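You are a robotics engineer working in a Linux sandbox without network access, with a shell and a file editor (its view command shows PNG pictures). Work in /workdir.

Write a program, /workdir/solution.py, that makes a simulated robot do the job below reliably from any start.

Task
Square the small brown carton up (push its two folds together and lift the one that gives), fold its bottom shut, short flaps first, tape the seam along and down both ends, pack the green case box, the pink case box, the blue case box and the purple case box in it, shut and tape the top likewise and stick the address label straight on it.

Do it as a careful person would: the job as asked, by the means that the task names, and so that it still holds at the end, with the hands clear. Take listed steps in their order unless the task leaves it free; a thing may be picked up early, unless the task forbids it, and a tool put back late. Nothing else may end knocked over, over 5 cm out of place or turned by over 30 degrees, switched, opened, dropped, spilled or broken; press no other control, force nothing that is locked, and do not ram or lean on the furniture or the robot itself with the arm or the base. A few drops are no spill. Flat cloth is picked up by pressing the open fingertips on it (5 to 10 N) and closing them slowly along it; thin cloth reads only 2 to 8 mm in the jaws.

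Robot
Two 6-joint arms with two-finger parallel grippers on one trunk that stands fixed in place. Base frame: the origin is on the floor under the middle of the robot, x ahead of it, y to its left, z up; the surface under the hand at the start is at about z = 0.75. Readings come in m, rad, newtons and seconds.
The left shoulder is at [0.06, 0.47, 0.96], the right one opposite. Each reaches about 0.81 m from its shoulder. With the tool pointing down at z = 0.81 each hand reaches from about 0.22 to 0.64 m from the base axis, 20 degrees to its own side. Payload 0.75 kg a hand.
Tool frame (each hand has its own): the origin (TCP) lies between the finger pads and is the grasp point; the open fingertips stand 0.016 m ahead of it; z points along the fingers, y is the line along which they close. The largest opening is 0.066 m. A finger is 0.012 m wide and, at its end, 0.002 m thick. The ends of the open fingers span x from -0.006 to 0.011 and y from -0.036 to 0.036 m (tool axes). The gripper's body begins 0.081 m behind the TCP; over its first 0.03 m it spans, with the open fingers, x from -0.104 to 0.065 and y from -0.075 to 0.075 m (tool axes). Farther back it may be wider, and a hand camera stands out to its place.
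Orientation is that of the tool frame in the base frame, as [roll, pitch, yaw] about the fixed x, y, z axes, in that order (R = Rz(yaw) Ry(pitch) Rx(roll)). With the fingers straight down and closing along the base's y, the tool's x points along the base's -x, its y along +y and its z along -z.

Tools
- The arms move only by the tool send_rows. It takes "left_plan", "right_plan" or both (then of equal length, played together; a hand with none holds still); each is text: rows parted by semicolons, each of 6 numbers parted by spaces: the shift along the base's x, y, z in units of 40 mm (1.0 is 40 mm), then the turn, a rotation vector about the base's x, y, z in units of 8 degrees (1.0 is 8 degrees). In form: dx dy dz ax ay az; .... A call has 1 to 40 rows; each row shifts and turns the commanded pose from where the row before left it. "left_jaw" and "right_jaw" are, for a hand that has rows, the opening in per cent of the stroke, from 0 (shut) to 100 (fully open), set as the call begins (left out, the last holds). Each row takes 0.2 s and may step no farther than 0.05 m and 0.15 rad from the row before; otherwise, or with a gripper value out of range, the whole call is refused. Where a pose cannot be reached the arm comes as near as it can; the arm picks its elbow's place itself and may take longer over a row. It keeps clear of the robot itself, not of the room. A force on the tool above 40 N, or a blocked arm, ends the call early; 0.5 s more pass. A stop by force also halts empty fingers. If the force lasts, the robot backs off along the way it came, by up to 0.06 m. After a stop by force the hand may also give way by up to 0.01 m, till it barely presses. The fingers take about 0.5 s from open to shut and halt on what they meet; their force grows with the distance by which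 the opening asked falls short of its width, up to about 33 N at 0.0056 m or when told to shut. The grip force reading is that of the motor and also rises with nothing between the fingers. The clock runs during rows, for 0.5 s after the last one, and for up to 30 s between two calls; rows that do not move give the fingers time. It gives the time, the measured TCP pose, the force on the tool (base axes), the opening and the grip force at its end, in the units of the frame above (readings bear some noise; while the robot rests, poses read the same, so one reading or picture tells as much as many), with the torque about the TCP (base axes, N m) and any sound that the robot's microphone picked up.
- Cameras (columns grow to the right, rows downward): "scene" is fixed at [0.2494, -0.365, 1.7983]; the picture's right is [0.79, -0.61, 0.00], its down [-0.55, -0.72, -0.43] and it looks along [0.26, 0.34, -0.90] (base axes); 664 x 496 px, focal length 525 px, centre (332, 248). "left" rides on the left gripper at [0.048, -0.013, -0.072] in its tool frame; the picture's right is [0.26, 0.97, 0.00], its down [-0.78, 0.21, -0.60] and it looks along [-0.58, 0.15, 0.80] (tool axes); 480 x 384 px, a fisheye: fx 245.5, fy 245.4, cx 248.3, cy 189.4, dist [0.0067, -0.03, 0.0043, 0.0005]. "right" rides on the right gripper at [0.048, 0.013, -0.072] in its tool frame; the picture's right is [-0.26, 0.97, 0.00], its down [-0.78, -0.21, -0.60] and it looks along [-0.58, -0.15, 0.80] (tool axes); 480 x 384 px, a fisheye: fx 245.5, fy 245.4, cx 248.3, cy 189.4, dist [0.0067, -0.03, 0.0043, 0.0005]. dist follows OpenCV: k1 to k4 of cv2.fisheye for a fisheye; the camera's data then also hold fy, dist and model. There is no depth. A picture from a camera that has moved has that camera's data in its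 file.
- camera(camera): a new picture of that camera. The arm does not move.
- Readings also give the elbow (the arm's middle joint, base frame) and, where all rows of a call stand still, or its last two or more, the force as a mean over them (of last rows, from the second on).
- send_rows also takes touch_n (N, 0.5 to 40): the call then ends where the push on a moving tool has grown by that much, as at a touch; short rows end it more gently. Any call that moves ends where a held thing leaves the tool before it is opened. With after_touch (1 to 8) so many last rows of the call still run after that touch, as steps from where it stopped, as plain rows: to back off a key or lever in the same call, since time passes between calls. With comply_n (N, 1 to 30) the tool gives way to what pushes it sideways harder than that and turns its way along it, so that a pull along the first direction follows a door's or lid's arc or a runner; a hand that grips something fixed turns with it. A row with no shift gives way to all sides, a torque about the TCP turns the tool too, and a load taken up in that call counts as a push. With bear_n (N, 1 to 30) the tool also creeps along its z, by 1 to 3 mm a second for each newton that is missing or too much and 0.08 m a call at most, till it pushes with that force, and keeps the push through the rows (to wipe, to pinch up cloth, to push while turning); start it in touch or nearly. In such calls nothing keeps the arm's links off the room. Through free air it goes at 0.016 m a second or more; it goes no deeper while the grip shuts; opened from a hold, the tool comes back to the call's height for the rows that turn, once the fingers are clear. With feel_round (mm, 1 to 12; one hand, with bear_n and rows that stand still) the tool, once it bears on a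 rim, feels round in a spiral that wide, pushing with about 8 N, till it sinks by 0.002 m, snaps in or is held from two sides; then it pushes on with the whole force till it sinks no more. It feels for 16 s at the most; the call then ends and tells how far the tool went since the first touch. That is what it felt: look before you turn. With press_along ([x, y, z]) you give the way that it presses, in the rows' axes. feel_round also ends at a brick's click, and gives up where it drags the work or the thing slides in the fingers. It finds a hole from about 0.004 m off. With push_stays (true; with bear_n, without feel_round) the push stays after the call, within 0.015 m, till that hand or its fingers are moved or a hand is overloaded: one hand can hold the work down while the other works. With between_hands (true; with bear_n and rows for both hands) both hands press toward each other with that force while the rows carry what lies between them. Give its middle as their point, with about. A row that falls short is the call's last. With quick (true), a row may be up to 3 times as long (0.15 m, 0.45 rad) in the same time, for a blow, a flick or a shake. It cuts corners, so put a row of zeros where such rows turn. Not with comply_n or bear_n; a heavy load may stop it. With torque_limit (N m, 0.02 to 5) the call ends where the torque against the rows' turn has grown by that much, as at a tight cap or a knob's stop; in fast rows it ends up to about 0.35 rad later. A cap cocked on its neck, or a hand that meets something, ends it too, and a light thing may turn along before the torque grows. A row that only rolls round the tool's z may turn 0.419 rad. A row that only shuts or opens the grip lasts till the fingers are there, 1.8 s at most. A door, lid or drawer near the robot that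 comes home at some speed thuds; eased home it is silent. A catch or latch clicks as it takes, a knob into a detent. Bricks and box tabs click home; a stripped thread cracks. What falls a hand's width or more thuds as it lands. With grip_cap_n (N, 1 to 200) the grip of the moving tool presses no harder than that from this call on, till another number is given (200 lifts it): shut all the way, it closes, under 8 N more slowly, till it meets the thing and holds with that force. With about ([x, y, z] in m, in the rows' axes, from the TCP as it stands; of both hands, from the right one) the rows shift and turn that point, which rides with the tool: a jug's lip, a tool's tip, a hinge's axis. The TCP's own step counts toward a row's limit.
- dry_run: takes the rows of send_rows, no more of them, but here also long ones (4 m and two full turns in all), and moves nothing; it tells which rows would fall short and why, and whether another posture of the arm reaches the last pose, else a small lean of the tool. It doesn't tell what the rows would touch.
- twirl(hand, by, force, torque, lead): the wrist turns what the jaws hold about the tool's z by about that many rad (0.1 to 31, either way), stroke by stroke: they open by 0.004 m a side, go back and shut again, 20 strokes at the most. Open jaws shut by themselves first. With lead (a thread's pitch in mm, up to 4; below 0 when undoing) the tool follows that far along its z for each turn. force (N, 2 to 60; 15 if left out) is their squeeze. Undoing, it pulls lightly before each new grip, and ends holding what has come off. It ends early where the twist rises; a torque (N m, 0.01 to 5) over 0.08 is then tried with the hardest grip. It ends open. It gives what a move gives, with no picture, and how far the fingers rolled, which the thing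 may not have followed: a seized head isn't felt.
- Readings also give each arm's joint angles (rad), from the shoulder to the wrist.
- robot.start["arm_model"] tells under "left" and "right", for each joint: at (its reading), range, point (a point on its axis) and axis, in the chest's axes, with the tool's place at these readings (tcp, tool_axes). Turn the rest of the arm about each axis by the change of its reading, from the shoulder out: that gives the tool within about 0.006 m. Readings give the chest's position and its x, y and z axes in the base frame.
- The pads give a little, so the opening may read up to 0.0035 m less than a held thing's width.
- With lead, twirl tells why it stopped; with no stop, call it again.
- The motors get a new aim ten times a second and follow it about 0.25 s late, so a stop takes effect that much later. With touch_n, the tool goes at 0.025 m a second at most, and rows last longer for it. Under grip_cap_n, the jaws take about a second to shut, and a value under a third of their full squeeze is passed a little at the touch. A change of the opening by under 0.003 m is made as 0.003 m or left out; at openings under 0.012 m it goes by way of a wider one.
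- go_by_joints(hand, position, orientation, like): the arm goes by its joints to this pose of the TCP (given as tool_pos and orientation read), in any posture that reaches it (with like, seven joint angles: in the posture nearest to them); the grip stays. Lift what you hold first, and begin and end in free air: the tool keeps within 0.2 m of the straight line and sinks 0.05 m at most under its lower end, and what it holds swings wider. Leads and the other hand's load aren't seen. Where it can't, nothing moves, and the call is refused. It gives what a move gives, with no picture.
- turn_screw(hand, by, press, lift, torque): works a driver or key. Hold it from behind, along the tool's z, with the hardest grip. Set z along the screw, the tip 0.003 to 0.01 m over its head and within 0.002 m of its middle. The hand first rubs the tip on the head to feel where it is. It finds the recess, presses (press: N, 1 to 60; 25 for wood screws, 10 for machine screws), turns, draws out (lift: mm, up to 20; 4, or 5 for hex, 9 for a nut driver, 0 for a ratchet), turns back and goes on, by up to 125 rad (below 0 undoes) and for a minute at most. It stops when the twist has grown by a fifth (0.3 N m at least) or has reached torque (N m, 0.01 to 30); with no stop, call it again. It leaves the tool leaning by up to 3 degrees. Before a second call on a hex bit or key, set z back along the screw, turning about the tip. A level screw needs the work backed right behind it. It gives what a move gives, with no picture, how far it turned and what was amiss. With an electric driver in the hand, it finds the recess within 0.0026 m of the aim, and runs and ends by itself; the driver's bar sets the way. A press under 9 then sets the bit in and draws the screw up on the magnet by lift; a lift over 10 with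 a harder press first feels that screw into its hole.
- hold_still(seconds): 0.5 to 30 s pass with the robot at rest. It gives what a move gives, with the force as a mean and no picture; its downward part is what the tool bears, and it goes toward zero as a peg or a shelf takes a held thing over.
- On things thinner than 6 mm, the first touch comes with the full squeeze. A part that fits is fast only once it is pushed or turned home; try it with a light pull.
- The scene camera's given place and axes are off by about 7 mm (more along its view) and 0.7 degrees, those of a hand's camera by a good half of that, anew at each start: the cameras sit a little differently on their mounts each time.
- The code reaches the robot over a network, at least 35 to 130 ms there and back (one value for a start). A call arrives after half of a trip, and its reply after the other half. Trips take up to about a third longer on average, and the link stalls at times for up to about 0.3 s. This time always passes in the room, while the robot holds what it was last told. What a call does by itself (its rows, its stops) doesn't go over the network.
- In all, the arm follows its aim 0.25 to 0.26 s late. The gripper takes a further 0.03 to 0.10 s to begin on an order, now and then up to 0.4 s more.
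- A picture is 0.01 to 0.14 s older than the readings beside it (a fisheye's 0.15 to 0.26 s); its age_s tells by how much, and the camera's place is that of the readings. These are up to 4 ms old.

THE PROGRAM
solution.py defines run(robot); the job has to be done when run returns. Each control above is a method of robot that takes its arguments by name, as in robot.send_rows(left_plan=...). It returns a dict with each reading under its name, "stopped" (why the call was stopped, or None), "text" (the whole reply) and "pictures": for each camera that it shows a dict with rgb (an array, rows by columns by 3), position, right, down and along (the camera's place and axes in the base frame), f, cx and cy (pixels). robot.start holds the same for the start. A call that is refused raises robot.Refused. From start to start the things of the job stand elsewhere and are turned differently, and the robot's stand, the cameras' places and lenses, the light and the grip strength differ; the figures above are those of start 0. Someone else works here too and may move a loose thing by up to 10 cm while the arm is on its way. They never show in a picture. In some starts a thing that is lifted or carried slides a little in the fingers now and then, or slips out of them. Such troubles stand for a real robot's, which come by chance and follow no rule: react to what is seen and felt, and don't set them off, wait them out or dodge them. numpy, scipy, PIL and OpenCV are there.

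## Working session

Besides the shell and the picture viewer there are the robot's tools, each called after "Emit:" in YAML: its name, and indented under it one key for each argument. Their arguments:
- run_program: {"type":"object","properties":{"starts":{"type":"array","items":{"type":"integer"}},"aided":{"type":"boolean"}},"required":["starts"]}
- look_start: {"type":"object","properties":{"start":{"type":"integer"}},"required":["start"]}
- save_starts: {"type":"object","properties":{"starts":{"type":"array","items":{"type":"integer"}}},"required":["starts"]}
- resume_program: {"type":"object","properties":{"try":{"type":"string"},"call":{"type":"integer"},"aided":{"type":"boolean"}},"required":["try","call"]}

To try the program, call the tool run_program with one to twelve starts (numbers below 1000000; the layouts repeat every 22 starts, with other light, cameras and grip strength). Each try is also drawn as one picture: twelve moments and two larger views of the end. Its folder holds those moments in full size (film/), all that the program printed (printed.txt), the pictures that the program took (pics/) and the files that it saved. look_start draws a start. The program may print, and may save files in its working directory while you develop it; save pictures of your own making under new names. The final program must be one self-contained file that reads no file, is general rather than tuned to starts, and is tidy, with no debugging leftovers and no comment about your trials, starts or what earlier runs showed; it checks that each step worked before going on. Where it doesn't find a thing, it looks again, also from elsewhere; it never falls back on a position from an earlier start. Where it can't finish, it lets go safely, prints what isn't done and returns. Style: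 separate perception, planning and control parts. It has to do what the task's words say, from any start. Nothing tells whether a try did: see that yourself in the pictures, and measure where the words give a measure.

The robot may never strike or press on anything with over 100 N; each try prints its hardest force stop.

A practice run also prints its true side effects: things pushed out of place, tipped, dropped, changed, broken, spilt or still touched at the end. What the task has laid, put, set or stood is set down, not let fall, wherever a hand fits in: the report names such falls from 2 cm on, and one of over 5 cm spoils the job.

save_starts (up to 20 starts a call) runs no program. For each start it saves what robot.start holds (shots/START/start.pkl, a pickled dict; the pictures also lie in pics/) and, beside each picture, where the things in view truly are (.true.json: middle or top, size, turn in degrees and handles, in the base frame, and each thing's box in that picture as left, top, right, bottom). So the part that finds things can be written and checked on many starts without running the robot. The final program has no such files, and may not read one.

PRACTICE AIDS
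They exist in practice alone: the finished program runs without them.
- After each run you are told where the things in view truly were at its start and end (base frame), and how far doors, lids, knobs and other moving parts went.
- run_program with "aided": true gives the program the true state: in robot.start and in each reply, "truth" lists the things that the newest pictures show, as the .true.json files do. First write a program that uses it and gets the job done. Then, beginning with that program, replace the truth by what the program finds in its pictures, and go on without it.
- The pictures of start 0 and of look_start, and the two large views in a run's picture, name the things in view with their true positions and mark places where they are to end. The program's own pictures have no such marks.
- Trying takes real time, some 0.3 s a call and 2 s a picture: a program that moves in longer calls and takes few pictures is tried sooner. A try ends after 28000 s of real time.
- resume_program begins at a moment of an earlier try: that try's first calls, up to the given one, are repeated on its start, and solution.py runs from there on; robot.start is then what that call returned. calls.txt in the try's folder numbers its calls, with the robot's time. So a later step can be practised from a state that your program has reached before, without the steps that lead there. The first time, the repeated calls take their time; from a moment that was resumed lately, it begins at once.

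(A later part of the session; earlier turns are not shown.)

```bash
cd /workdir; cat final/f_looking.py final/g_boxes.py final/y_job.py
```

```text
# ======================================================================================
# Looking about
# ======================================================================================

PARKED = {'left': np.array([-0.05, -0.6, 1.8, 0, 1.7, 0]), 'right': np.array([-0.3, -0.6, 1.8, 0, 1.7, 0])}
# Views over the table: x and y of the spot looked at, then the camera's distance, bearing, elevation and roll.
ROUND = {'left': [(0.46, 0.22, 0.40, 150, 70, 0), (0.60, 0.10, 0.42, 160, 48, 25), (0.42, -0.04, 0.40, 95, 48, -30),
                  (0.42, 0.14, 0.36, 70, 66, -35), (0.46, 0.06, 0.38, 175, 58, 45)],
         'right': [(0.50, -0.48, 0.42, 180, 68, 0), (0.60, -0.16, 0.42, 200, 48, -25), (0.42, -0.04, 0.40, 265, 48, 30),
                   (0.44, -0.24, 0.36, 290, 66, 35), (0.48, -0.40, 0.38, 160, 58, -45)]}
LYING_DOUBT = np.array([0.004, 0.004, 0, 3, 0, 0])


class Scout:
    """Takes the pictures that keep the estimate up to date. `lying` names the things that lie as at the start."""

    def __init__(self, body):
        self.body, self.world, self.lying, self.view = body, body.world, set(BUILD), None

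    def look(self, camera, sought=None):
        """Takes in a picture, looks in it for things that aren't where they were, and gives the verdicts."""
        self.view = self.body.view(camera)
        verdict = self.world.learn(self.view)
        lost = [name for name in sorted(self.lying)
                if name not in self.world or (verdict[name] is False and (camera == 'scene' or name == sought))]
        if (camera == 'scene' or any(verdict.values())) and sum(self.world.find(self.view, name) for name in lost):
            verdict = self.world.learn(self.view)
        return verdict

    def park(self, *hands):
        for hand in hands:
            if np.abs(self.body.arms[hand].goal - PARKED[hand]).max() > 0.01:
                self.body.travel(hand, PARKED[hand])

    def look_from(self, hand, x, y, distance, bearing, elevation, roll, height=TABLE, sought=None):
        def make(more, steeper):
            return [looking(hand, np.array([x, y, height]), distance + more, bearing, elevation + steeper, roll)]

        options = [(10 * more + 0.02 * abs(steeper), more, steeper) for more in (0, 0.04, 0.09) for steeper in (0, -10, 10)]
        try:
            self.body.approach(hand, make, options, WIDE, least=0.03)
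        except NoRoom:
            return {}
        self.body.move(rest=0.4, jaws={hand: WIDE})
        return self.look(hand, sought)

    def survey(self):
        """Finds all things, and learns from them how the cameras and the joints are off."""
        self.park(*HANDS)
        self.look('scene')
        for _ in range(2):
            for hand in HANDS:
                for spot in ROUND[hand]:
                    self.look_from(hand, *spot)
                self.park(hand)
            self.look('scene')
            missing = [name for name in BUILD if name not in self.world]
            if not missing and max(self.world.unsure(hand) for hand in HANDS) < 1.0:
                return
        if missing:
            raise Trouble('not found: ' + ', '.join(missing))

    def sees(self, name, doubt, *cameras):
        """Doubts a thing's numbers anew and tells whether any of the cameras finds it there."""
        self.world.expect(name, self.world[name], doubt)
        return any([self.look(camera, name).get(name) for camera in cameras])

    def locate(self, name, doubt=LYING_DOUBT):
        """Makes sure where a thing is: from above, then with free hands out of the way, then with their cameras."""
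        if self.sees(name, doubt, 'scene'):
            return
        free = [hand for hand in HANDS if self.body.arms[hand].load is None]
        self.park(*free)
        if self.sees(name, 2.5 * np.array(doubt), 'scene'):
            return
        for hand in free:
            seen = any(self.look_from(hand, *spot, sought=name).get(name) for spot in ROUND[hand])
            self.park(hand)
            if seen:
                return
        raise Trouble(f'the {name} is not to be seen')


# ======================================================================================
# The steps: moving the boxes
# ======================================================================================

BOX_GRIP, BOX_WEIGHT = 12, 0.8
GAP_UNDER_BOX = 0.008


def box_grip(lean, flip, skew=0):
    """The tool's pose in a box's frame: the jaws close on its long sides, a little above its middle."""
    return with_tip((0, 0, 0.002), rx(skew) @ ry(lean) @ frame(-Z, flip * Y))


def backed(pose, back, up=0.0):
    return shifted(pose, Z * up - pose[1][:, 2] * back)


def corners(shape):
    p = shape.panels
    return np.concatenate([p[:, 0] + a * p[:, 1] + b * p[:, 2] for a in (0, 0.25, 0.5, 0.75, 1) for b in (0, 0.5, 1)])


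def lying_box(x, y, yaw):
    return np.array([x, y, TABLE + BOX[2] / 2, yaw, 0, 0])


class Skill:
    """What the steps have in common."""

    def __init__(self, body, scout):
        self.body, self.scout, self.world, self.arms = body, scout, body.world, body.arms

    @property
    def carton(self):
        return Carton(self.world['carton'])

    def holding(self, hand, pose):
        """The tool's pose at which the held thing has that pose."""
        return compose(pose, inverse(self.arms[hand].load.pose))

    def check_load(self, hand):
        """Makes sure that the hand still holds its load, and takes up how that lies in the fingers."""
        arm = self.arms[hand]
        load = arm.load
        if arm.gap < 0.015:
            arm.load = None
            raise Trouble(f'the {load.name} has slipped out of the fingers')
        self.body.move(**{hand: []}, rest=0.4)
        pose = fit_held(self.body.view(hand), load.name, compose(arm.pose, load.pose), inverse(load.pose)[0],
                        [0.005, 0.001, 0.005, 2.5, 7, 2.5], [Y * swing for swing in (0, -7, 7)])
        if pose is not None:
            load.pose = compose(inverse(arm.pose), pose)

    def drag(self, hand, name, spot, goal, force):
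        """Presses two open fingertips on a spot of a thing's top and slides it to the goal (x, y, yaw)."""
        now = self.world[name]
        middle, swing = np.r_[now[:2], 0], goal[2] - now[3]

        def make(bearing, pitch, roll, push=0):
            axes = pointing(rz(bearing) @ X, pitch, roll)
            path = [with_tip(middle + share * np.r_[goal[:2] - now[:2], 0] + rz(share * swing) @ (spot - middle),
                             rz(share * swing) @ axes) for share in (0, 0.5, 1)]
            way = np.r_[unit(goal[:2] - now[:2]) * 0.3, -1]
            on = [(*shifted(pose, Z * 0.004), push * (way if k else -Z)) for k, pose in enumerate(path)]
            return [shifted(path[0], Z * 0.04), shifted(path[0], Z * 0.012), *on, shifted(path[-1], Z * 0.04)]

        across = [now[3] + 90 + side + k for side in (0, 180) for k in (0, -15, 15)] if name in COLOURS else range(-90, 91, 15)
        options = [(0.01 * abs(pitch - 65), bearing, pitch, roll) for bearing in across for pitch in (80, 65, 50, 40)
                   for roll in (0, 180)]
        arguments = self.body.approach(hand, make, options, 0.05, without=[name])
        poses = make(*arguments, force)
        self.body.move(**{hand: poses[1]})
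        self.body.settle(hand)
        self.body.move(0.03, **{hand: poses[2]}, rest=0.4)
        self.body.move(0.04, 15, **{hand: poses[3:5]}, rest=0.4)
        self.body.move(0.04, **{hand: [(*self.arms[hand].pose, -0.5 * force * Z), shifted(self.arms[hand].pose, Z * 0.05)]})
        now[[0, 1, 3]] = goal
        return now


class Boxes(Skill):
    """Picks boxes up and sets them down."""

    def _to_box(self, colour, lean, flip, skew):
        grip = compose(rigid_pose(self.world[colour]), box_grip(lean, flip, skew))
        return [backed(grip, 0.03, 0.025), backed(grip, 0.005, 0.022), grip, shifted(grip, Z * 0.06)]

    @staticmethod
    def grips(leans=(0, -15, 15, -30, 30, -45, 45, -55, 55)):
        return [(abs(lean) / 90 + abs(skew) / 15, lean, flip, skew) for lean in leans for flip in (1, -1) for skew in (0, -9, 9)]

    def can_pick(self, hand, colour, options=None):
        room = self.body.room(hand, [colour, OTHER[hand]], WIDE)
        try:
            return choose(room, lambda *a: self._to_box(colour, *a), options or self.grips(), PARKED[hand], 0.002)[0]
        except NoRoom:
            return None

    def pick(self, hand, colour, options=None):
        """Takes the box up by one of those grips; tells whether it lay there and is held now."""
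        body, arm = self.body, self.arms[hand]
        before = self.world[colour]
        grip = body.approach(hand, lambda *a: self._to_box(colour, *a), options or self.grips(), WIDE, 0.002, without=[colour])
        body.settle(hand, within=0.003, tries=1)
        if not self.scout.sees(colour, LYING_DOUBT, hand, 'scene'):
            self.scout.locate(colour)
            return False
        if norm(self.world[colour][:2] - before[:2]) > 0.015 or abs(wrap(self.world[colour][3] - before[3])) > 10:
            return False
        poses = self._to_box(colour, *grip)
        body.move(**{hand: poses[1]})
        body.settle(hand)
        body.move(0.04, **{hand: poses[2]})
        body.settle(hand, within=0.003, tries=1)
        body.move(jaws={hand: 0}, grip=BOX_GRIP, rest=1.2)
        if not 0.049 < arm.gap < 0.058:
            body.move(jaws={hand: WIDE}, rest=0.6)
            body.move(**{hand: poses[3]})
            return False
        held = compose(inverse(arm.pose), rigid_pose(self.world[colour]))
        arm.load = Load(colour, (held[0] * [1, 0, 1], box_grip(*grip[:2])[1].T), BOX_BALLS, BOX_WEIGHT)
        self.world.forget(colour)
        self.scout.lying.discard(colour)
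        body.move(**{hand: poses[3]})
        return True

    def put(self, hand, places):
        """Sets the held box on the table at the best of the places, each a cost and the box's numbers."""
        body, arm = self.body, self.arms[hand]

        def make(numbers):
            down = self.holding(hand, rigid_pose(numbers))
            return [shifted(down, Z * 0.06), shifted(down, Z * GAP_UNDER_BOX)]

        numbers, = body.approach(hand, make, places, least=0.003)
        above, near = make(numbers)
        body.move(**{hand: near})
        body.settle(hand, within=0.003, tries=1)
        body.move(0.03, **{hand: shifted(near, -Z * (GAP_UNDER_BOX + 0.002))})
        body.move(jaws={hand: WIDE}, rest=0.6)
        self.world.expect(arm.load.name, numbers, LYING_DOUBT)
        self.scout.lying.add(arm.load.name)
        arm.load = None
        body.move(**{hand: above})

    def _places(self, spots, swings):
        """Places at those spots that are free, each with the box's long way toward the left shoulder or near it."""
        others = [self.world[name][:2] for name in COLOURS if name in self.world]
        return [(cost + abs(k) / 60, lying_box(x, y, heading([x, y, 0] - shoulder('left')) + k + half))
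                for cost, (x, y) in spots if min((norm(other - [x, y]) for other in others), default=1) > 0.115
                for k in swings for half in (0, 180)]

    def _draw_near(self, colour):
        """Slides a box that no hand can grip toward a shoulder, as far as there is room."""
        now = self.world[colour]
        others = Shape.joined([self.world.shape(name) for name in self.world.things if name != colour])
        tried = []
        for hand in HANDS:
            away = np.r_[now[:2], 0] - shoulder(hand) * [1, 1, 0]
            for bearing, swing in itertools.product(range(-60, 61, 20), (0, -20, 20)):
                for length in np.arange(0.02, 0.17, 0.02):
                    goal = lying_box(*(now[:3] - rz(bearing) @ unit(away) * length)[:2], now[3] + swing * min(1, length / 0.06))
                    if others.distance(corners(BUILD[colour](goal))).min() < 0.012:
                        break
                    line = goal[:3] - shoulder(hand)
                    reach = math.hypot(*line[:2]) - 0.13 * abs(cos(goal[3] - heading(line))) ** 3
                    tried.append((max(reach, 0.53) + 0.1 * length + 0.5 * norm(away), hand, goal[[0, 1, 3]]))
        for _, hand, goal in sorted(tried, key=lambda t: t[0])[:12]:
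            self.scout.park(OTHER[hand])
            try:
                self.world.expect(colour, self.drag(hand, colour, now[:3] + Z * BOX[2] / 2, goal, 4), 3 * LYING_DOUBT)
            except NoRoom:
                continue
            self.scout.park(hand)
            return self.scout.locate(colour, 3 * LYING_DOUBT)
        raise Trouble(f'the {colour} box cannot be reached')

    def clear_away(self, depth):
        """Moves the boxes that lie less far ahead than `depth` to the left, out of the way."""
        aside = [(3 * abs(x - 0.42) + 4 * abs(y - 0.43), (x, y)) for x in (0.36, 0.42, 0.48, 0.54) for y in (0.37, 0.43, 0.50, 0.56)]
        between_hands = [(3 * y, (x, y)) for x in (0.335, 0.36, 0.40) for y in (0.0, 0.03, 0.06, 0.09, 0.12)]
        for _ in range(16):
            in_way = sorted((c for c in COLOURS if self.world[c][0] < depth and self.world[c][1] < 0.33), key=lambda c: -self.world[c][1])
            if not in_way:
                return
            hand, colour = next((pair for pair in itertools.product(HANDS, in_way) if self.can_pick(*pair)), (None, in_way[0]))
            if hand is None:
                self._draw_near(colour)
                continue
            self.scout.park(OTHER[hand])
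            if self.pick(hand, colour):
                self.put(hand, self._places(aside, (0, -15, 15)) if hand == 'left' else self._places(between_hands, range(-90, 90, 15)))
                self.scout.look('scene')
        raise Trouble('the boxes could not be cleared away')

    def _into_slot(self, slot, held, tilt, half, swing):
        """The way down into a corner of the carton. The box is tilted there so that the hand clears the walls."""
        carton = self.carton
        axes = rz(carton.yaw + 90 + swing) @ rx(tilt * slot[1]) @ rz(half)
        height = TABLE + 2 * CARD + (BOX[1] * sin(tilt) + BOX[2] * cos(tilt)) / 2
        middle = np.r_[carton.at(0.057 * slot[0], 0.037 * slot[1], 0)[:2], height]
        return [compose((middle + Z * up - carton.near * slot[1] * inward, axes), inverse(held))
                for up, inward in ((0.21, 0), (0.11, 0), (GAP_UNDER_BOX, 0), (0.003, 0))]

    def pack(self, colour, slot):
        """Sets a box into the corner (along, near: each 1 or -1) of the open carton."""
        body, arm = self.body, self.arms['left']
        self.scout.locate('carton', STANDING_DOUBT / 2)
        ways = [(tilt / 40, tilt, half, 0) for tilt in (12, 15, 18, 21, 24) for half in (0, 180)]

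        def fitting(lean, flip, skew):
            held = inverse(box_grip(lean, flip, skew))
            room = Room('left', hand_balls('left', 0.062), [self.carton.shape])
            try:
                return choose(room, lambda *a: self._into_slot(slot, held, *a), ways, PARKED['left'], 0.001, 0.008)[2]
            except NoRoom:
                return np.inf

        costs = {lean: fitting(lean, 1, 0) for lean in range(-30, 31, 6)}
        grips = [(cost, lean * flip, flip, 0) for lean, cost in costs.items() if cost < np.inf for flip in (1, -1)]
        if not grips:
            raise NoRoom('the left hand finds no way into the carton')
        if not any(self.pick('left', colour, grips) for _ in range(4)):
            raise Trouble(f'the {colour} box was not gripped')

        def make(*way):
            return self._into_slot(slot, arm.load.pose, *way)

        way, q, _ = choose(body.room('left', opening=0.056), lambda *a: make(*a)[:3], ways, arm.goal, -0.003, 0.008)
        body.travel('left', q)
        self.check_load('left')
        self.scout.sees('carton', STANDING_DOUBT / 4, 'scene', 'left')
        poses = make(*way)
        body.move(left=poses[:2])
        body.settle('left')
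        body.move(0.04, left=poses[2])
        body.settle('left', within=0.003, tries=1)
        body.move(0.02, left=shifted(poses[3], -Z * 0.004))
        body.move(jaws={'left': 0.064}, rest=0.8)
        middle = compose(arm.wanted, arm.load.pose)[0]
        arm.load = None
        self.world.expect(colour, lying_box(*middle[:2], self.carton.yaw + 90) + np.r_[0, 0, 2 * CARD, 0, 0, 0], 2 * LYING_DOUBT)
        body.move(0.04, left=backed(arm.wanted, 0.035))
        body.move(left=poses[1::-1])


# ======================================================================================
# The job
# ======================================================================================

class Job:
    def __init__(self, robot):
        self.world = World()
        self.body = Body(robot, self.world)
        self.scout = Scout(self.body)
        self.boxes, self.erecting, self.folding, self.taping = [kind(self.body, self.scout) for kind in (Boxes, Erecting, Folding, Taping)]

    def steps(self):
        boxes, erecting, folding, taping = self.boxes, self.erecting, self.folding, self.taping
        slots = ((-1, -1), (-1, 1), (1, -1), (1, 1))

        def closing(end):
            return [(end + ' middle', lambda: erecting.slide(MIDDLE_STATION)),
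                    (end + ' short', lambda: folding.short_flaps(137 if end == 'b' else 124)),
                    (end + ' long', folding.long_flaps),
                    (end + ' slide', lambda: erecting.slide(TAPING_STATION)),
                    (end + ' gun', taping.take_gun),
                    (end + ' tape', taping.tape),
                    (end + ' back', taping.put_gun),
                    (end + ' return', lambda: erecting.slide(MIDDLE_STATION))]

        return [('survey', self.scout.survey),
                ('clear', lambda: boxes.clear_away(0.56)),
                ('flat', erecting.place_flat),
                ('fetch', lambda: boxes.clear_away(1)),
                ('square', erecting.square),
                ('stand', erecting.stand_up),
                *closing('b'),
                ('flip', erecting.turn_over),
                *[(colour, functools.partial(boxes.pack, colour, slot)) for colour, slot in zip(COLOURS, slots)],
                *closing('t')]

    def do(self, name, step):
        step()


def run(robot):
    job = Job(robot)
    for name, step in job.steps():
        job.do(name, step)
```

```bash
cd /workdir; cat final/h_erecting.py final/i_folding.py
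```

```text
# ======================================================================================
# The steps: squaring the carton up, standing it on end, sliding it and turning it over
# ======================================================================================

MIDDLE_STATION = (0.40, 0.03, 0.0)
TAPING_STATION = (0.435, -0.16, 55.0)
FLAT_DOUBT = carton_doubt(place=0.004, yaw=1.5)
TUBE_DOUBT = carton_doubt(place=0.012, yaw=4, shear=6, upper=2, lower=2)
STANDING_DOUBT = carton_doubt(place=0.012, yaw=4, shear=3, upper=5, lower=3)


class Erecting(Skill):
    """Brings the carton into shape and into place."""

    def room_for(self, cartons):
        """How near the other things come to the carton in any of those states."""
        others = Shape.joined([self.world.shape(name) for name in self.scout.lying - {'carton'}])
        return min(others.distance(corners(carton.shape)).min() for carton in cartons)

    @staticmethod
    def opened(flat, angle, shift=0.0):
        """The lying carton with its end walls at that angle to the table, the wall under it shifted along."""
        slide = flat.along * (HALF_WIDTH * (-sin(flat.shear) - cos(angle)) + shift)
        return flat.but(place=(flat.middle + slide)[:2], shear=angle - 90)

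    def _shift(self, flat):
        """How far the carton is slid along as it opens, for the right hand to reach over it."""
        return min(0.0, -0.14 - self.opened(flat, 90).middle[1])

    def _squaring_cost(self, flat):
        states = [flat] + [self.opened(flat, angle, self._shift(flat)) for angle in (60, 90, 135)]
        right_tip = flat.middle - flat.along * 0.23
        gun = self.world.shape('gun').distance(right_tip[None] + Z * 0.02)[0]
        return (max(0, 1 - self.room_for(states) / 0.025) * 4 + max(0, 1 - gun / 0.05) * 4 + abs(flat.yaw) / 12
                + abs(flat.middle[0] - 0.42) / 0.04 + max(0, abs(flat.middle[1] + 0.19) - 0.04) / 0.04)

    def place_flat(self):
        """Slides the flat carton to where both hands reach it and it has room to open."""
        for _ in range(4):
            self.scout.locate('carton', FLAT_DOUBT)
            flat = self.carton
            goals = [flat.but(place=(x, y), yaw=0) for x in (0.385, 0.40, 0.42) for y in np.arange(-0.28, -0.05, 0.03)]
            goal = min(goals, key=lambda g: self._squaring_cost(g) + 3 * norm(g.middle - flat.middle))
            if self._squaring_cost(flat) < self._squaring_cost(goal) + 0.8:
                return
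            self.scout.park('left')
            spot = np.r_[(flat.middle - flat.along * 0.02)[:2], TABLE + 2 * CARD]
            numbers = self.drag('right', 'carton', spot, np.r_[goal.middle[:2], 0], 9)
            self.world.expect('carton', numbers, FLAT_DOUBT * 4)
            self.scout.park('right')
            self.scout.look('scene')

    def square(self):
        """The left fingers stop the fold that lies on the table while the right ones push the other fold toward
        it and lift it. The walls are then bent well past upright, so that they spring back to square."""
        body, flat = self.body, self.carton
        shift, along = self._shift(flat), flat.along

        def foot(offset):
            return np.r_[self.opened(self.carton, 90).middle[:2], TABLE] + along * offset

        def stop(lean, moved=0.0, height=0.0):
            axes = frame(-flat.up * 0.18 - along * sin(lean) - Z * cos(lean), -flat.up)
            return with_tip(foot(HALF_LENGTH + 0.006 + moved + felt['left']) + Z * height, axes)

        def lifter(angle, lean, moved=0.0, height=0.0, contact=0.011):
            fold = foot(moved + felt['right'] - HALF_LENGTH - 0.17 * cos(angle)) + Z * (0.005 + 0.17 * sin(angle) + height)
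            axes = frame(along * sin(lean) - Z * cos(lean) - flat.up * np.interp(angle, (25, 90), (0, 0.25)), flat.up)
            return fold - axes @ [-0.006 - 0.287 * contact, 0, TIP - contact], axes

        def both(angle, force, lean=5, share=0.0, stop_lean=24, stop_press=10.0, press=0.0, height=0.0):
            left = (*stop(stop_lean, shift * share, 0.003 * (share > 0)), -along * force - Z * stop_press)
            return left, (*lifter(angle, lean, shift * share, height), along * force - Z * press)

        def go(*steps, speed=0.05):
            body.move(speed, 25, left=[left for left, _ in steps], right=[right for _, right in steps])

        def outside(height):
            return {'left': stop(24, 0.008, height), 'right': lifter(2, 5, -0.008, height)}

        felt = dict.fromkeys(HANDS, 0.0)
        for hand in HANDS:
            body.approach(hand, lambda: [outside(0.05)[hand], outside(0.015)[hand]], [(0,)], 0)
        if not self.scout.sees('carton', FLAT_DOUBT, 'left', 'right', 'scene') or norm(self.carton.middle - flat.middle) > 0.015:
            raise Trouble('the carton is not where it lay')
        body.move(**outside(0.012))
        body.settle(*HANDS)
        body.move(0.02, **{hand: (*pose, -2 * Z) for hand, pose in outside(0).items()})
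        go(both(2, 7, stop_press=2, press=2), speed=0.02)
        felt = {hand: (arm.pose[0] - arm.wanted[0]) @ along for hand, arm in self.arms.items()}
        go(both(2, 12, press=1), both(5, 16), both(9, 18), both(14, 20), both(20, 20), both(27, 14), speed=0.035)
        go(both(38, 9, stop_press=4))
        if (self.arms['right'].pose[0] - self.arms['right'].wanted[0]) @ along > 0.006:
            raise Trouble('the fold did not give')
        go(both(45, 7, 0, 0.45, stop_press=0), both(55, 6, -8, 1, 30, 0), both(65, 5, -18, 1, 36, 0, 2),
           both(74, 4, -25, 1, 44, 0, 4), both(80, 3, -30, 1, 50, 0, 6, -0.002), both(88, 3, -32, 1, 50, 0, 10, -0.004))
        away = stop(50, shift + 0.03, 0.015)
        body.move(left=[away, shifted(away, along * 0.09 + Z * 0.05)])
        over = [(*lifter(angle, -32, shift, -0.004), along * 3 - Z * 10) for angle in (97, 105, 113, 120, 128, 137)]
        body.move(0.04, right=over, rest=4)
        body.move(0.05, right=[lifter(angle, lean, shift) for angle, lean in ((130, -30), (118, -30), (105, -28), (90, -20), (78, -15))])
        body.move(right=shifted(self.arms['right'].wanted, -along * 0.04 + Z * 0.05))
        self.scout.lying.discard('carton')
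        self.world.expect('carton', self.opened(self.carton, 90, shift).numbers, TUBE_DOUBT)
        self.scout.park(*HANDS)
        self.scout.locate('carton', TUBE_DOUBT)

    def stand_up(self):
        """Pinches the topmost bottom flap, lifts the carton by it and swings it upright about its far lower edge."""
        body, tube, arm = self.body, self.carton, self.arms['right']
        goal = self.station(tube.but(roll=0, shear=0), MIDDLE_STATION)
        foot = goal.at(0, HALF_WIDTH + 0.002, -LONG_RIM - FLAP)
        to_pinch = np.array([0.174, 0, 0.105 + LONG_RIM + FLAP])

        def make(yaw, flip, last_bend):
            def hand(place, carton_yaw, roll, bend):
                return place, rz(carton_yaw) @ ry(roll + bend) @ rx(yaw) @ frame(-Z, flip * X)

            start = self.carton.at(0, -0.087, 0.105)
            hanging = foot + rz(goal.yaw) @ ry(-38) @ to_pinch + Z * 0.012
            poses = [hand(start + (hanging - start) * [share, share, min(1, 1.2 * share)], tube.yaw + (goal.yaw - tube.yaw) * share,
                          52 * share - 90, 12 * (1 - share)) for share in np.linspace(0, 1, 5)]
            poses += [hand(foot + rz(goal.yaw) @ ry(38 * share - 38) @ (to_pinch - X * 0.05 * sin(last_bend * share)) - Z * 0.002,
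                           goal.yaw, 38 * share - 38, -last_bend * share) for share in np.linspace(0, 1, 5)]
            return [backed(poses[0], 0.075), *poses, backed(poses[-1], 0.065)]

        options = [(abs(yaw - 25) / 40 + bend / 15, yaw, flip, bend) for yaw in (15, 25, 35, 45) for flip in (1, -1) for bend in (0, 8, 16)]
        arguments = body.approach('right', make, options, 0.046, without=['carton'])
        if not self.scout.sees('carton', TUBE_DOUBT / 3, 'right', 'scene') or norm(self.carton.middle - tube.middle) > 0.015:
            raise Trouble('the carton is not where it lay')
        poses = make(*arguments)
        body.move(right=poses[:2])
        body.settle('right')
        body.move(jaws={'right': 0}, grip=10, rest=1.4)
        body.move(0.06, 17, right=poses[2:-1], rest=0.4)
        body.move(jaws={'right': 0.05}, rest=0.6)
        body.move(right=poses[-1], grip=200)
        self.world.expect('carton', goal.numbers, STANDING_DOUBT)
        self.scout.park('right')
        self.scout.locate('carton', STANDING_DOUBT)

    def station(self, carton, wish):
        """The carton at that station (x, y, yaw), or as near to it as other things allow."""
        tried = [carton.but(place=(wish[0] + dx, wish[1] + dy), yaw=wish[2]) for dx in (0, -0.015) for dy in (0, -0.02, -0.04, 0.02, 0.04)]
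        return min(tried, key=lambda c: max(0, 0.03 - self.room_for([c])) * 4 + norm(c.middle[:2] - wish[:2]))

    def moved_to(self, goal):
        """Expects the carton there, with the boxes in it."""
        now = self.carton
        for colour in set(COLOURS) - self.scout.lying:
            self.world.forget(colour)
        self.world.expect('carton', goal.numbers, self.world.doubt('carton'))

    def slide(self, wish):
        """Takes the standing carton between two fingertips on its end walls and slides it to the station."""
        for _ in range(4):
            self.scout.locate('carton', self.doubt)
            now = self.carton
            goal = self.station(now, wish)
            if norm(goal.middle - now.middle) < 0.012 and abs(goal.yaw - now.yaw) < 4:
                return
            self._slide(now, goal)
        raise Trouble('the carton does not stay where it is put')

    def _slide(self, now, goal):
        body, shares = self.body, (0, 0, 0.25, 0.5, 0.75, 1, 1)
        gaps_, forces = (0.025, 0, 0, 0, 0, 0, 0.025), (0, 4, 4, 4, 4, 4, 0)

        def states(start):
            return [Carton(start.numbers + (goal.numbers - start.numbers) * share) for share in shares]

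        def way(hand, cartons, follow, offset, pitch, roll):
            poses = []
            for carton, gap, force in zip(cartons, gaps_, forces):
                out = carton.along * SIDE[hand]
                axes = pointing(rz(offset - (1 - follow) * carton.yaw) @ -out, pitch, roll)
                poses.append((*with_tip(carton.middle + out * (HALF_LENGTH + CARD + 0.004 + gap), axes), -out * force))
            return poses

        cartons, chosen = states(now), {}
        options = [(abs(1 - follow) + abs(pitch - 35) / 40 + abs(offset) / 40, follow, offset, pitch, roll)
                   for follow in (1, 0.7, 0.45, 0.25) for offset in (0, -12, 12) for pitch in (25, 35, 45) for roll in (0, 90, -90)]
        for hand in HANDS:
            make = functools.partial(way, hand, cartons)
            fit = clear_options(hand, make, options, [carton.shape for carton in cartons], 0)
            chosen[hand] = body.approach(hand, make, fit, 0, without=['carton', OTHER[hand]])
        if not self.scout.sees('carton', self.doubt, 'scene') or norm(self.carton.middle - now.middle) > 0.012:
            return
        ways = {hand: way(hand, states(self.carton), *chosen[hand]) for hand in HANDS}
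        body.move(0.03, **{hand: poses[1] for hand, poses in ways.items()}, rest=0.2)
        body.move(0.05, 15, **{hand: poses[2:-1] for hand, poses in ways.items()}, rest=0.4)
        body.move(0.03, **{hand: poses[-1] for hand, poses in ways.items()})
        self.moved_to(goal)
        self.scout.park(*HANDS)

    @property
    def doubt(self):
        return carton_doubt(place=0.008, yaw=3, shear=2, upper=5 * (self.carton.upper.min() < 85))

    def turn_over(self):
        """Clasps the end walls between both hands' open fingertips, lifts the carton and rolls it half round."""
        body = self.body
        self.scout.locate('carton', self.doubt)
        now = self.carton
        goal = self.station(now.but(upper=now.lower[[0, 3, 2, 1]], lower=90), MIDDLE_STATION)
        high = TABLE + math.hypot(LONG_RIM + FLAP, HALF_WIDTH + CARD) + 0.015
        keys = [(0.025, 0, 0, 0, 0), (0, 0, 0, 0, 9), (0, 0, 0, 1, 9), *[(0, roll, roll / 180, 1, 9) for roll in range(15, 181, 15)],
                (0, 180, 1, 0.1, 9), (0, 180, 1, 0, 9), (0.025, 180, 1, 0, 0)]

        def way(hand, start, flip, pitch, last_pitch):
            poses = []
            for gap, roll, share, lift, force in keys:
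                middle = start.middle + (goal.middle - start.middle) * share
                middle[2] += (high - middle[2]) * lift
                axes = rz(start.yaw + (goal.yaw - start.yaw) * share) @ ry(roll)
                out = axes @ Y * SIDE[hand]
                hand_axes = axes @ pointing(-Y * SIDE[hand], (pitch if roll < 90 else last_pitch) * cos(roll), flip)
                poses.append((*with_tip(middle + out * (HALF_LENGTH + CARD + 0.002 + gap), hand_axes), -out * force))
            return poses

        options = [((pitch + last) / 60, flip, pitch, last) for flip in (0, 180) for pitch in (10, 20, 30) for last in (15, 25, 35)]
        chosen = {hand: body.approach(hand, functools.partial(way, hand, now), options, WIDE, without=['carton', OTHER[hand]])
                  for hand in HANDS}
        if not self.scout.sees('carton', self.doubt, 'scene') or norm(self.carton.middle - now.middle) > 0.012:
            raise Trouble('the carton is not where it stood')
        ways = {hand: way(hand, self.carton, *chosen[hand]) for hand in HANDS}
        body.move(0.03, **{hand: poses[1] for hand, poses in ways.items()}, rest=0.4)
        body.move(0.04, 22, **{hand: poses[2:-2] for hand, poses in ways.items()})
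        body.move(0.02, **{hand: shifted(poses[-2], -Z * 0.002) for hand, poses in ways.items()}, rest=0.2)
        body.move(0.02, **{hand: poses[-1] for hand, poses in ways.items()})
        self.moved_to(goal)
        self.scout.park(*HANDS)
        self.scout.locate('carton', self.doubt)


# ======================================================================================
# The steps: folding the flaps
# ======================================================================================

END_FLAP = {'left': LEFT, 'right': RIGHT}
FOLDED_DOUBT = carton_doubt(place=0.008, yaw=3, shear=2, upper=9)
SET_SHARE = 0.6
SETTING_TIME = 12


class Folding(Skill):
    """Creased card springs back, and the light carton slides from any push that nothing balances. So the flaps
    are bent in pairs or with the carton pressed down, and held until the creases have set."""

    def short_flaps(self, deepest):
        """Bends both short flaps far in at once, so that they come to rest nearly level."""
        body = self.body
        self.scout.locate('carton', STANDING_DOUBT / 2)
        before = self.carton

        def push(hand, angle, gap=0.0, force=3.5):
            tip, normal = self.carton.on_flap(END_FLAP[hand], angle, 0.062, 0.0035 + gap)
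            way = -level(self.carton.out[END_FLAP[hand]])
            return (*with_tip(tip, pointing(way, np.interp(angle, (0, 90, 140), (40, 48, 61)))), -normal * force * (gap == 0))

        def both(*steps, speed=0.05, rest=0.0):
            body.move(speed, rest=rest, **{hand: [push(hand, *step) for step in steps] for hand in HANDS})

        first = before.upper[[LEFT, RIGHT]].min()
        for hand in HANDS:
            body.approach(hand, lambda: [push(hand, first, 0.022), push(hand, deepest)], [(0,)], 0, without=['carton'])
        if not self.scout.sees('carton', STANDING_DOUBT / 3, 'left', 'right', 'scene') or norm(self.carton.middle - before.middle) > 0.012:
            raise Trouble('the carton is not where it stood')
        both((first, 0.012))
        body.settle(*HANDS)
        if first < 30:
            both((first, 0, 0), (15,), (30,), (45,), (60,), (45, 0, 1), (28, 0, 0), (45,))
        both(*[(angle,) for angle in np.linspace(max(first, 60), deepest, 6)], rest=0.4)
        body.wait(SETTING_TIME)
        both((deepest - 15, 0, 2), (100, 0, 1), (80, 0, 0), (60, 0.02), (40, 0.04))
        self.world.expect('carton', self.carton.but(short=SET_SHARE * deepest, shear=0).numbers, FOLDED_DOUBT)
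        self.scout.park(*HANDS)
        self.scout.locate('carton', FOLDED_DOUBT)
        if self.carton.upper[[LEFT, RIGHT]].min() < SET_SHARE * deepest - 14:
            raise Trouble('the short flaps did not stay down')

    def _fork(self, inset, height, roll, opening=WIDE, force=0.0):
        """The left hand astride the near flap's end: one fingertip is over the short flap, the other outside."""
        carton = self.carton
        tip = carton.at(HALF_LENGTH - inset, HALF_WIDTH - 0.042 - roll * 4e-5, LONG_RIM + height)
        return (*with_tip(tip, pointing(-carton.along, 30, -roll), opening / 2 + 0.001), -Z * force)

    def _thumb(self, height, force=0.0, inset=0.028):
        """The right fingertips over the short flap at their end."""
        carton = self.carton
        return (*with_tip(carton.at(inset - HALF_LENGTH, -0.025, LONG_RIM + height), pointing(carton.along, 34)), -Z * force)

    def _on_long(self, hand, angle, gap, force, yaw, pitch):
        """The left fingertips on the middle of the near flap, or the right ones on the far flap."""
        carton = self.carton
        tip, normal = carton.on_flap(*{'left': (NEAR, angle, 0.048), 'right': (FAR, angle, 0.062)}[hand], 0.004 + gap)
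        way = rz(yaw) @ carton.along * -SIDE[hand]
        return (*with_tip(tip + carton.along * 0.006 * SIDE[hand], pointing(way, pitch)), -normal * force)

    def long_flaps(self):
        """Both hands press the short flaps down while the left one rolls the near flap in over them. The left hand
        then shuts that flap and presses on it while the right one shuts the far flap."""
        body, fork, thumb, before = self.body, self._fork, self._thumb, self.carton
        rolls = (35, 48, 60, 75, 90, 102)
        body.approach('right', lambda: [thumb(0.05), thumb(-0.008)], [(0,)], 0, without=['carton'])
        body.approach('left', lambda: [fork(-0.02, 0.06, 15), fork(0.028, 0, 25), *[fork(0.028, 0, roll) for roll in rolls],
                                       fork(-0.045, 0.02, 75)], [(0,)], WIDE, without=['carton'])
        if not self.scout.sees('carton', FOLDED_DOUBT / 3, 'left', 'right', 'scene') or norm(self.carton.middle - before.middle) > 0.012:
            raise Trouble('the carton is not where it stood')
        body.move(left=[fork(-0.01, 0.05, 15), fork(0.022, 0.035, 15)], right=[thumb(0.04), thumb(0.035)])
        body.settle(*HANDS)
        body.move(0.04, left=[fork(0.028, 0.006, 20), fork(0.028, -0.004, 25, force=15)], right=[thumb(0.006), thumb(-0.007, 12)])
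        body.move(0.05, 20, left=[fork(0.028, -0.004, roll, force=15) for roll in rolls])
        for opening in (0.057, 0.048, 0.040):
            body.move(jaws={'left': opening}, left=fork(0.028, -0.004, rolls[-1], opening, 15), grip=200, rest=0.4)
        body.wait(6)
        body.move(right=thumb(-0.007, 16), left=fork(0.028, -0.002, 98, 0.040, 2))
        body.move(jaws={'left': WIDE}, left=fork(0.028, 0.005, 90), rest=0.4)
        body.move(left=[fork(0, 0.008, 82), fork(-0.045, 0.02, 75)])
        self.world.expect('carton', self.carton.but(upper=[86, 38, 100, self.carton.upper[FAR]]).numbers, FOLDED_DOUBT)
        self.scout.sees('carton', FOLDED_DOUBT, 'scene', 'left')
        first = self.carton.upper[NEAR]
        if first < 22:
            raise Trouble('the near flap did not bend')
        self._shut(first)

    def _shut(self, first):
        body, carton, on_long = self.body, self.carton, self._on_long
        sweep = Shape.joined([carton.but(upper=[90, 90, 90, angle]).shape for angle in (0, 25, 45, 65)])

        def near_way(yaw, pitch):
            return [on_long('left', first, 0.03, 0, yaw, pitch), on_long('left', first, 0, 0, yaw, pitch), on_long('left', 90, 0, 0, yaw, pitch)]

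        options = [(abs(yaw - 20) / 40 + abs(pitch - 50) / 30, yaw, pitch) for yaw in (0, 10, 20, 30, 40) for pitch in (40, 50, 60)]
        options = clear_options('left', near_way, options, [carton.shape, carton.shape, sweep], 0, 0.001)
        left = body.approach('left', near_way, options, 0, without=['carton'])
        body.move(left=on_long('left', first, 0.01, 0, *left))
        body.settle('left')
        body.move(0.04, left=[*[on_long('left', angle, 0, 6, *left) for angle in np.linspace(first, 90, 5)], on_long('left', 90, 0, 16, *left)])
        body.move(0.04, right=[self._thumb(0, 0), self._thumb(0.03, 0, 0.01), self._thumb(0.05, 0, -0.03)])
        last = carton.upper[FAR]
        self.world.expect('carton', carton.but(upper=[90, 90, 90, last]).numbers, FOLDED_DOUBT / 3)

        def far_way(yaw, pitch):
            return [on_long('right', last, 0.035, 0, yaw, pitch), *[on_long('right', angle, 0, 0, yaw, pitch) for angle in (last, 45, 90)]]

        options = [(abs(yaw - 10) / 30 + abs(pitch - 45) / 30, yaw, pitch) for yaw in (-10, 0, 10, 20) for pitch in (35, 45, 55)]
        right = body.approach('right', far_way, options, 0, without=['carton'])
        self.scout.sees('carton', FOLDED_DOUBT / 3, 'scene')
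        body.move(right=on_long('right', last, 0.018, 0, *right))
        body.settle('right')
        pushes = [on_long('right', angle, 0, 5 * (angle > last), *right) for angle in np.linspace(last, 90, 8)]
        holds = [(*self.arms['left'].wanted, -Z * 16 - push[2] * [1, 1, 0]) for push in pushes]
        body.move(0.04, right=pushes + [on_long('right', 90, 0, 9, *right)], left=holds + [(*self.arms['left'].wanted, -Z * 10)])
        body.wait(SETTING_TIME)
        back = [(90, 0, 5), (78, 0, 3), (66, 0, 1.5), (54, 0.002, 0), (48, 0.025, 0)]
        body.move(0.04, left=[on_long('left', *step, *left) for step in back], right=[on_long('right', *step, *right) for step in back])
        self.world.expect('carton', self.carton.but(short=86, long=SET_SHARE * 90).numbers, FOLDED_DOUBT)
        self.scout.park(*HANDS)
        self.scout.locate('carton', FOLDED_DOUBT)
        if self.carton.upper[[NEAR, FAR]].min() < 44:
            raise Trouble('the long flaps did not stay down')
```

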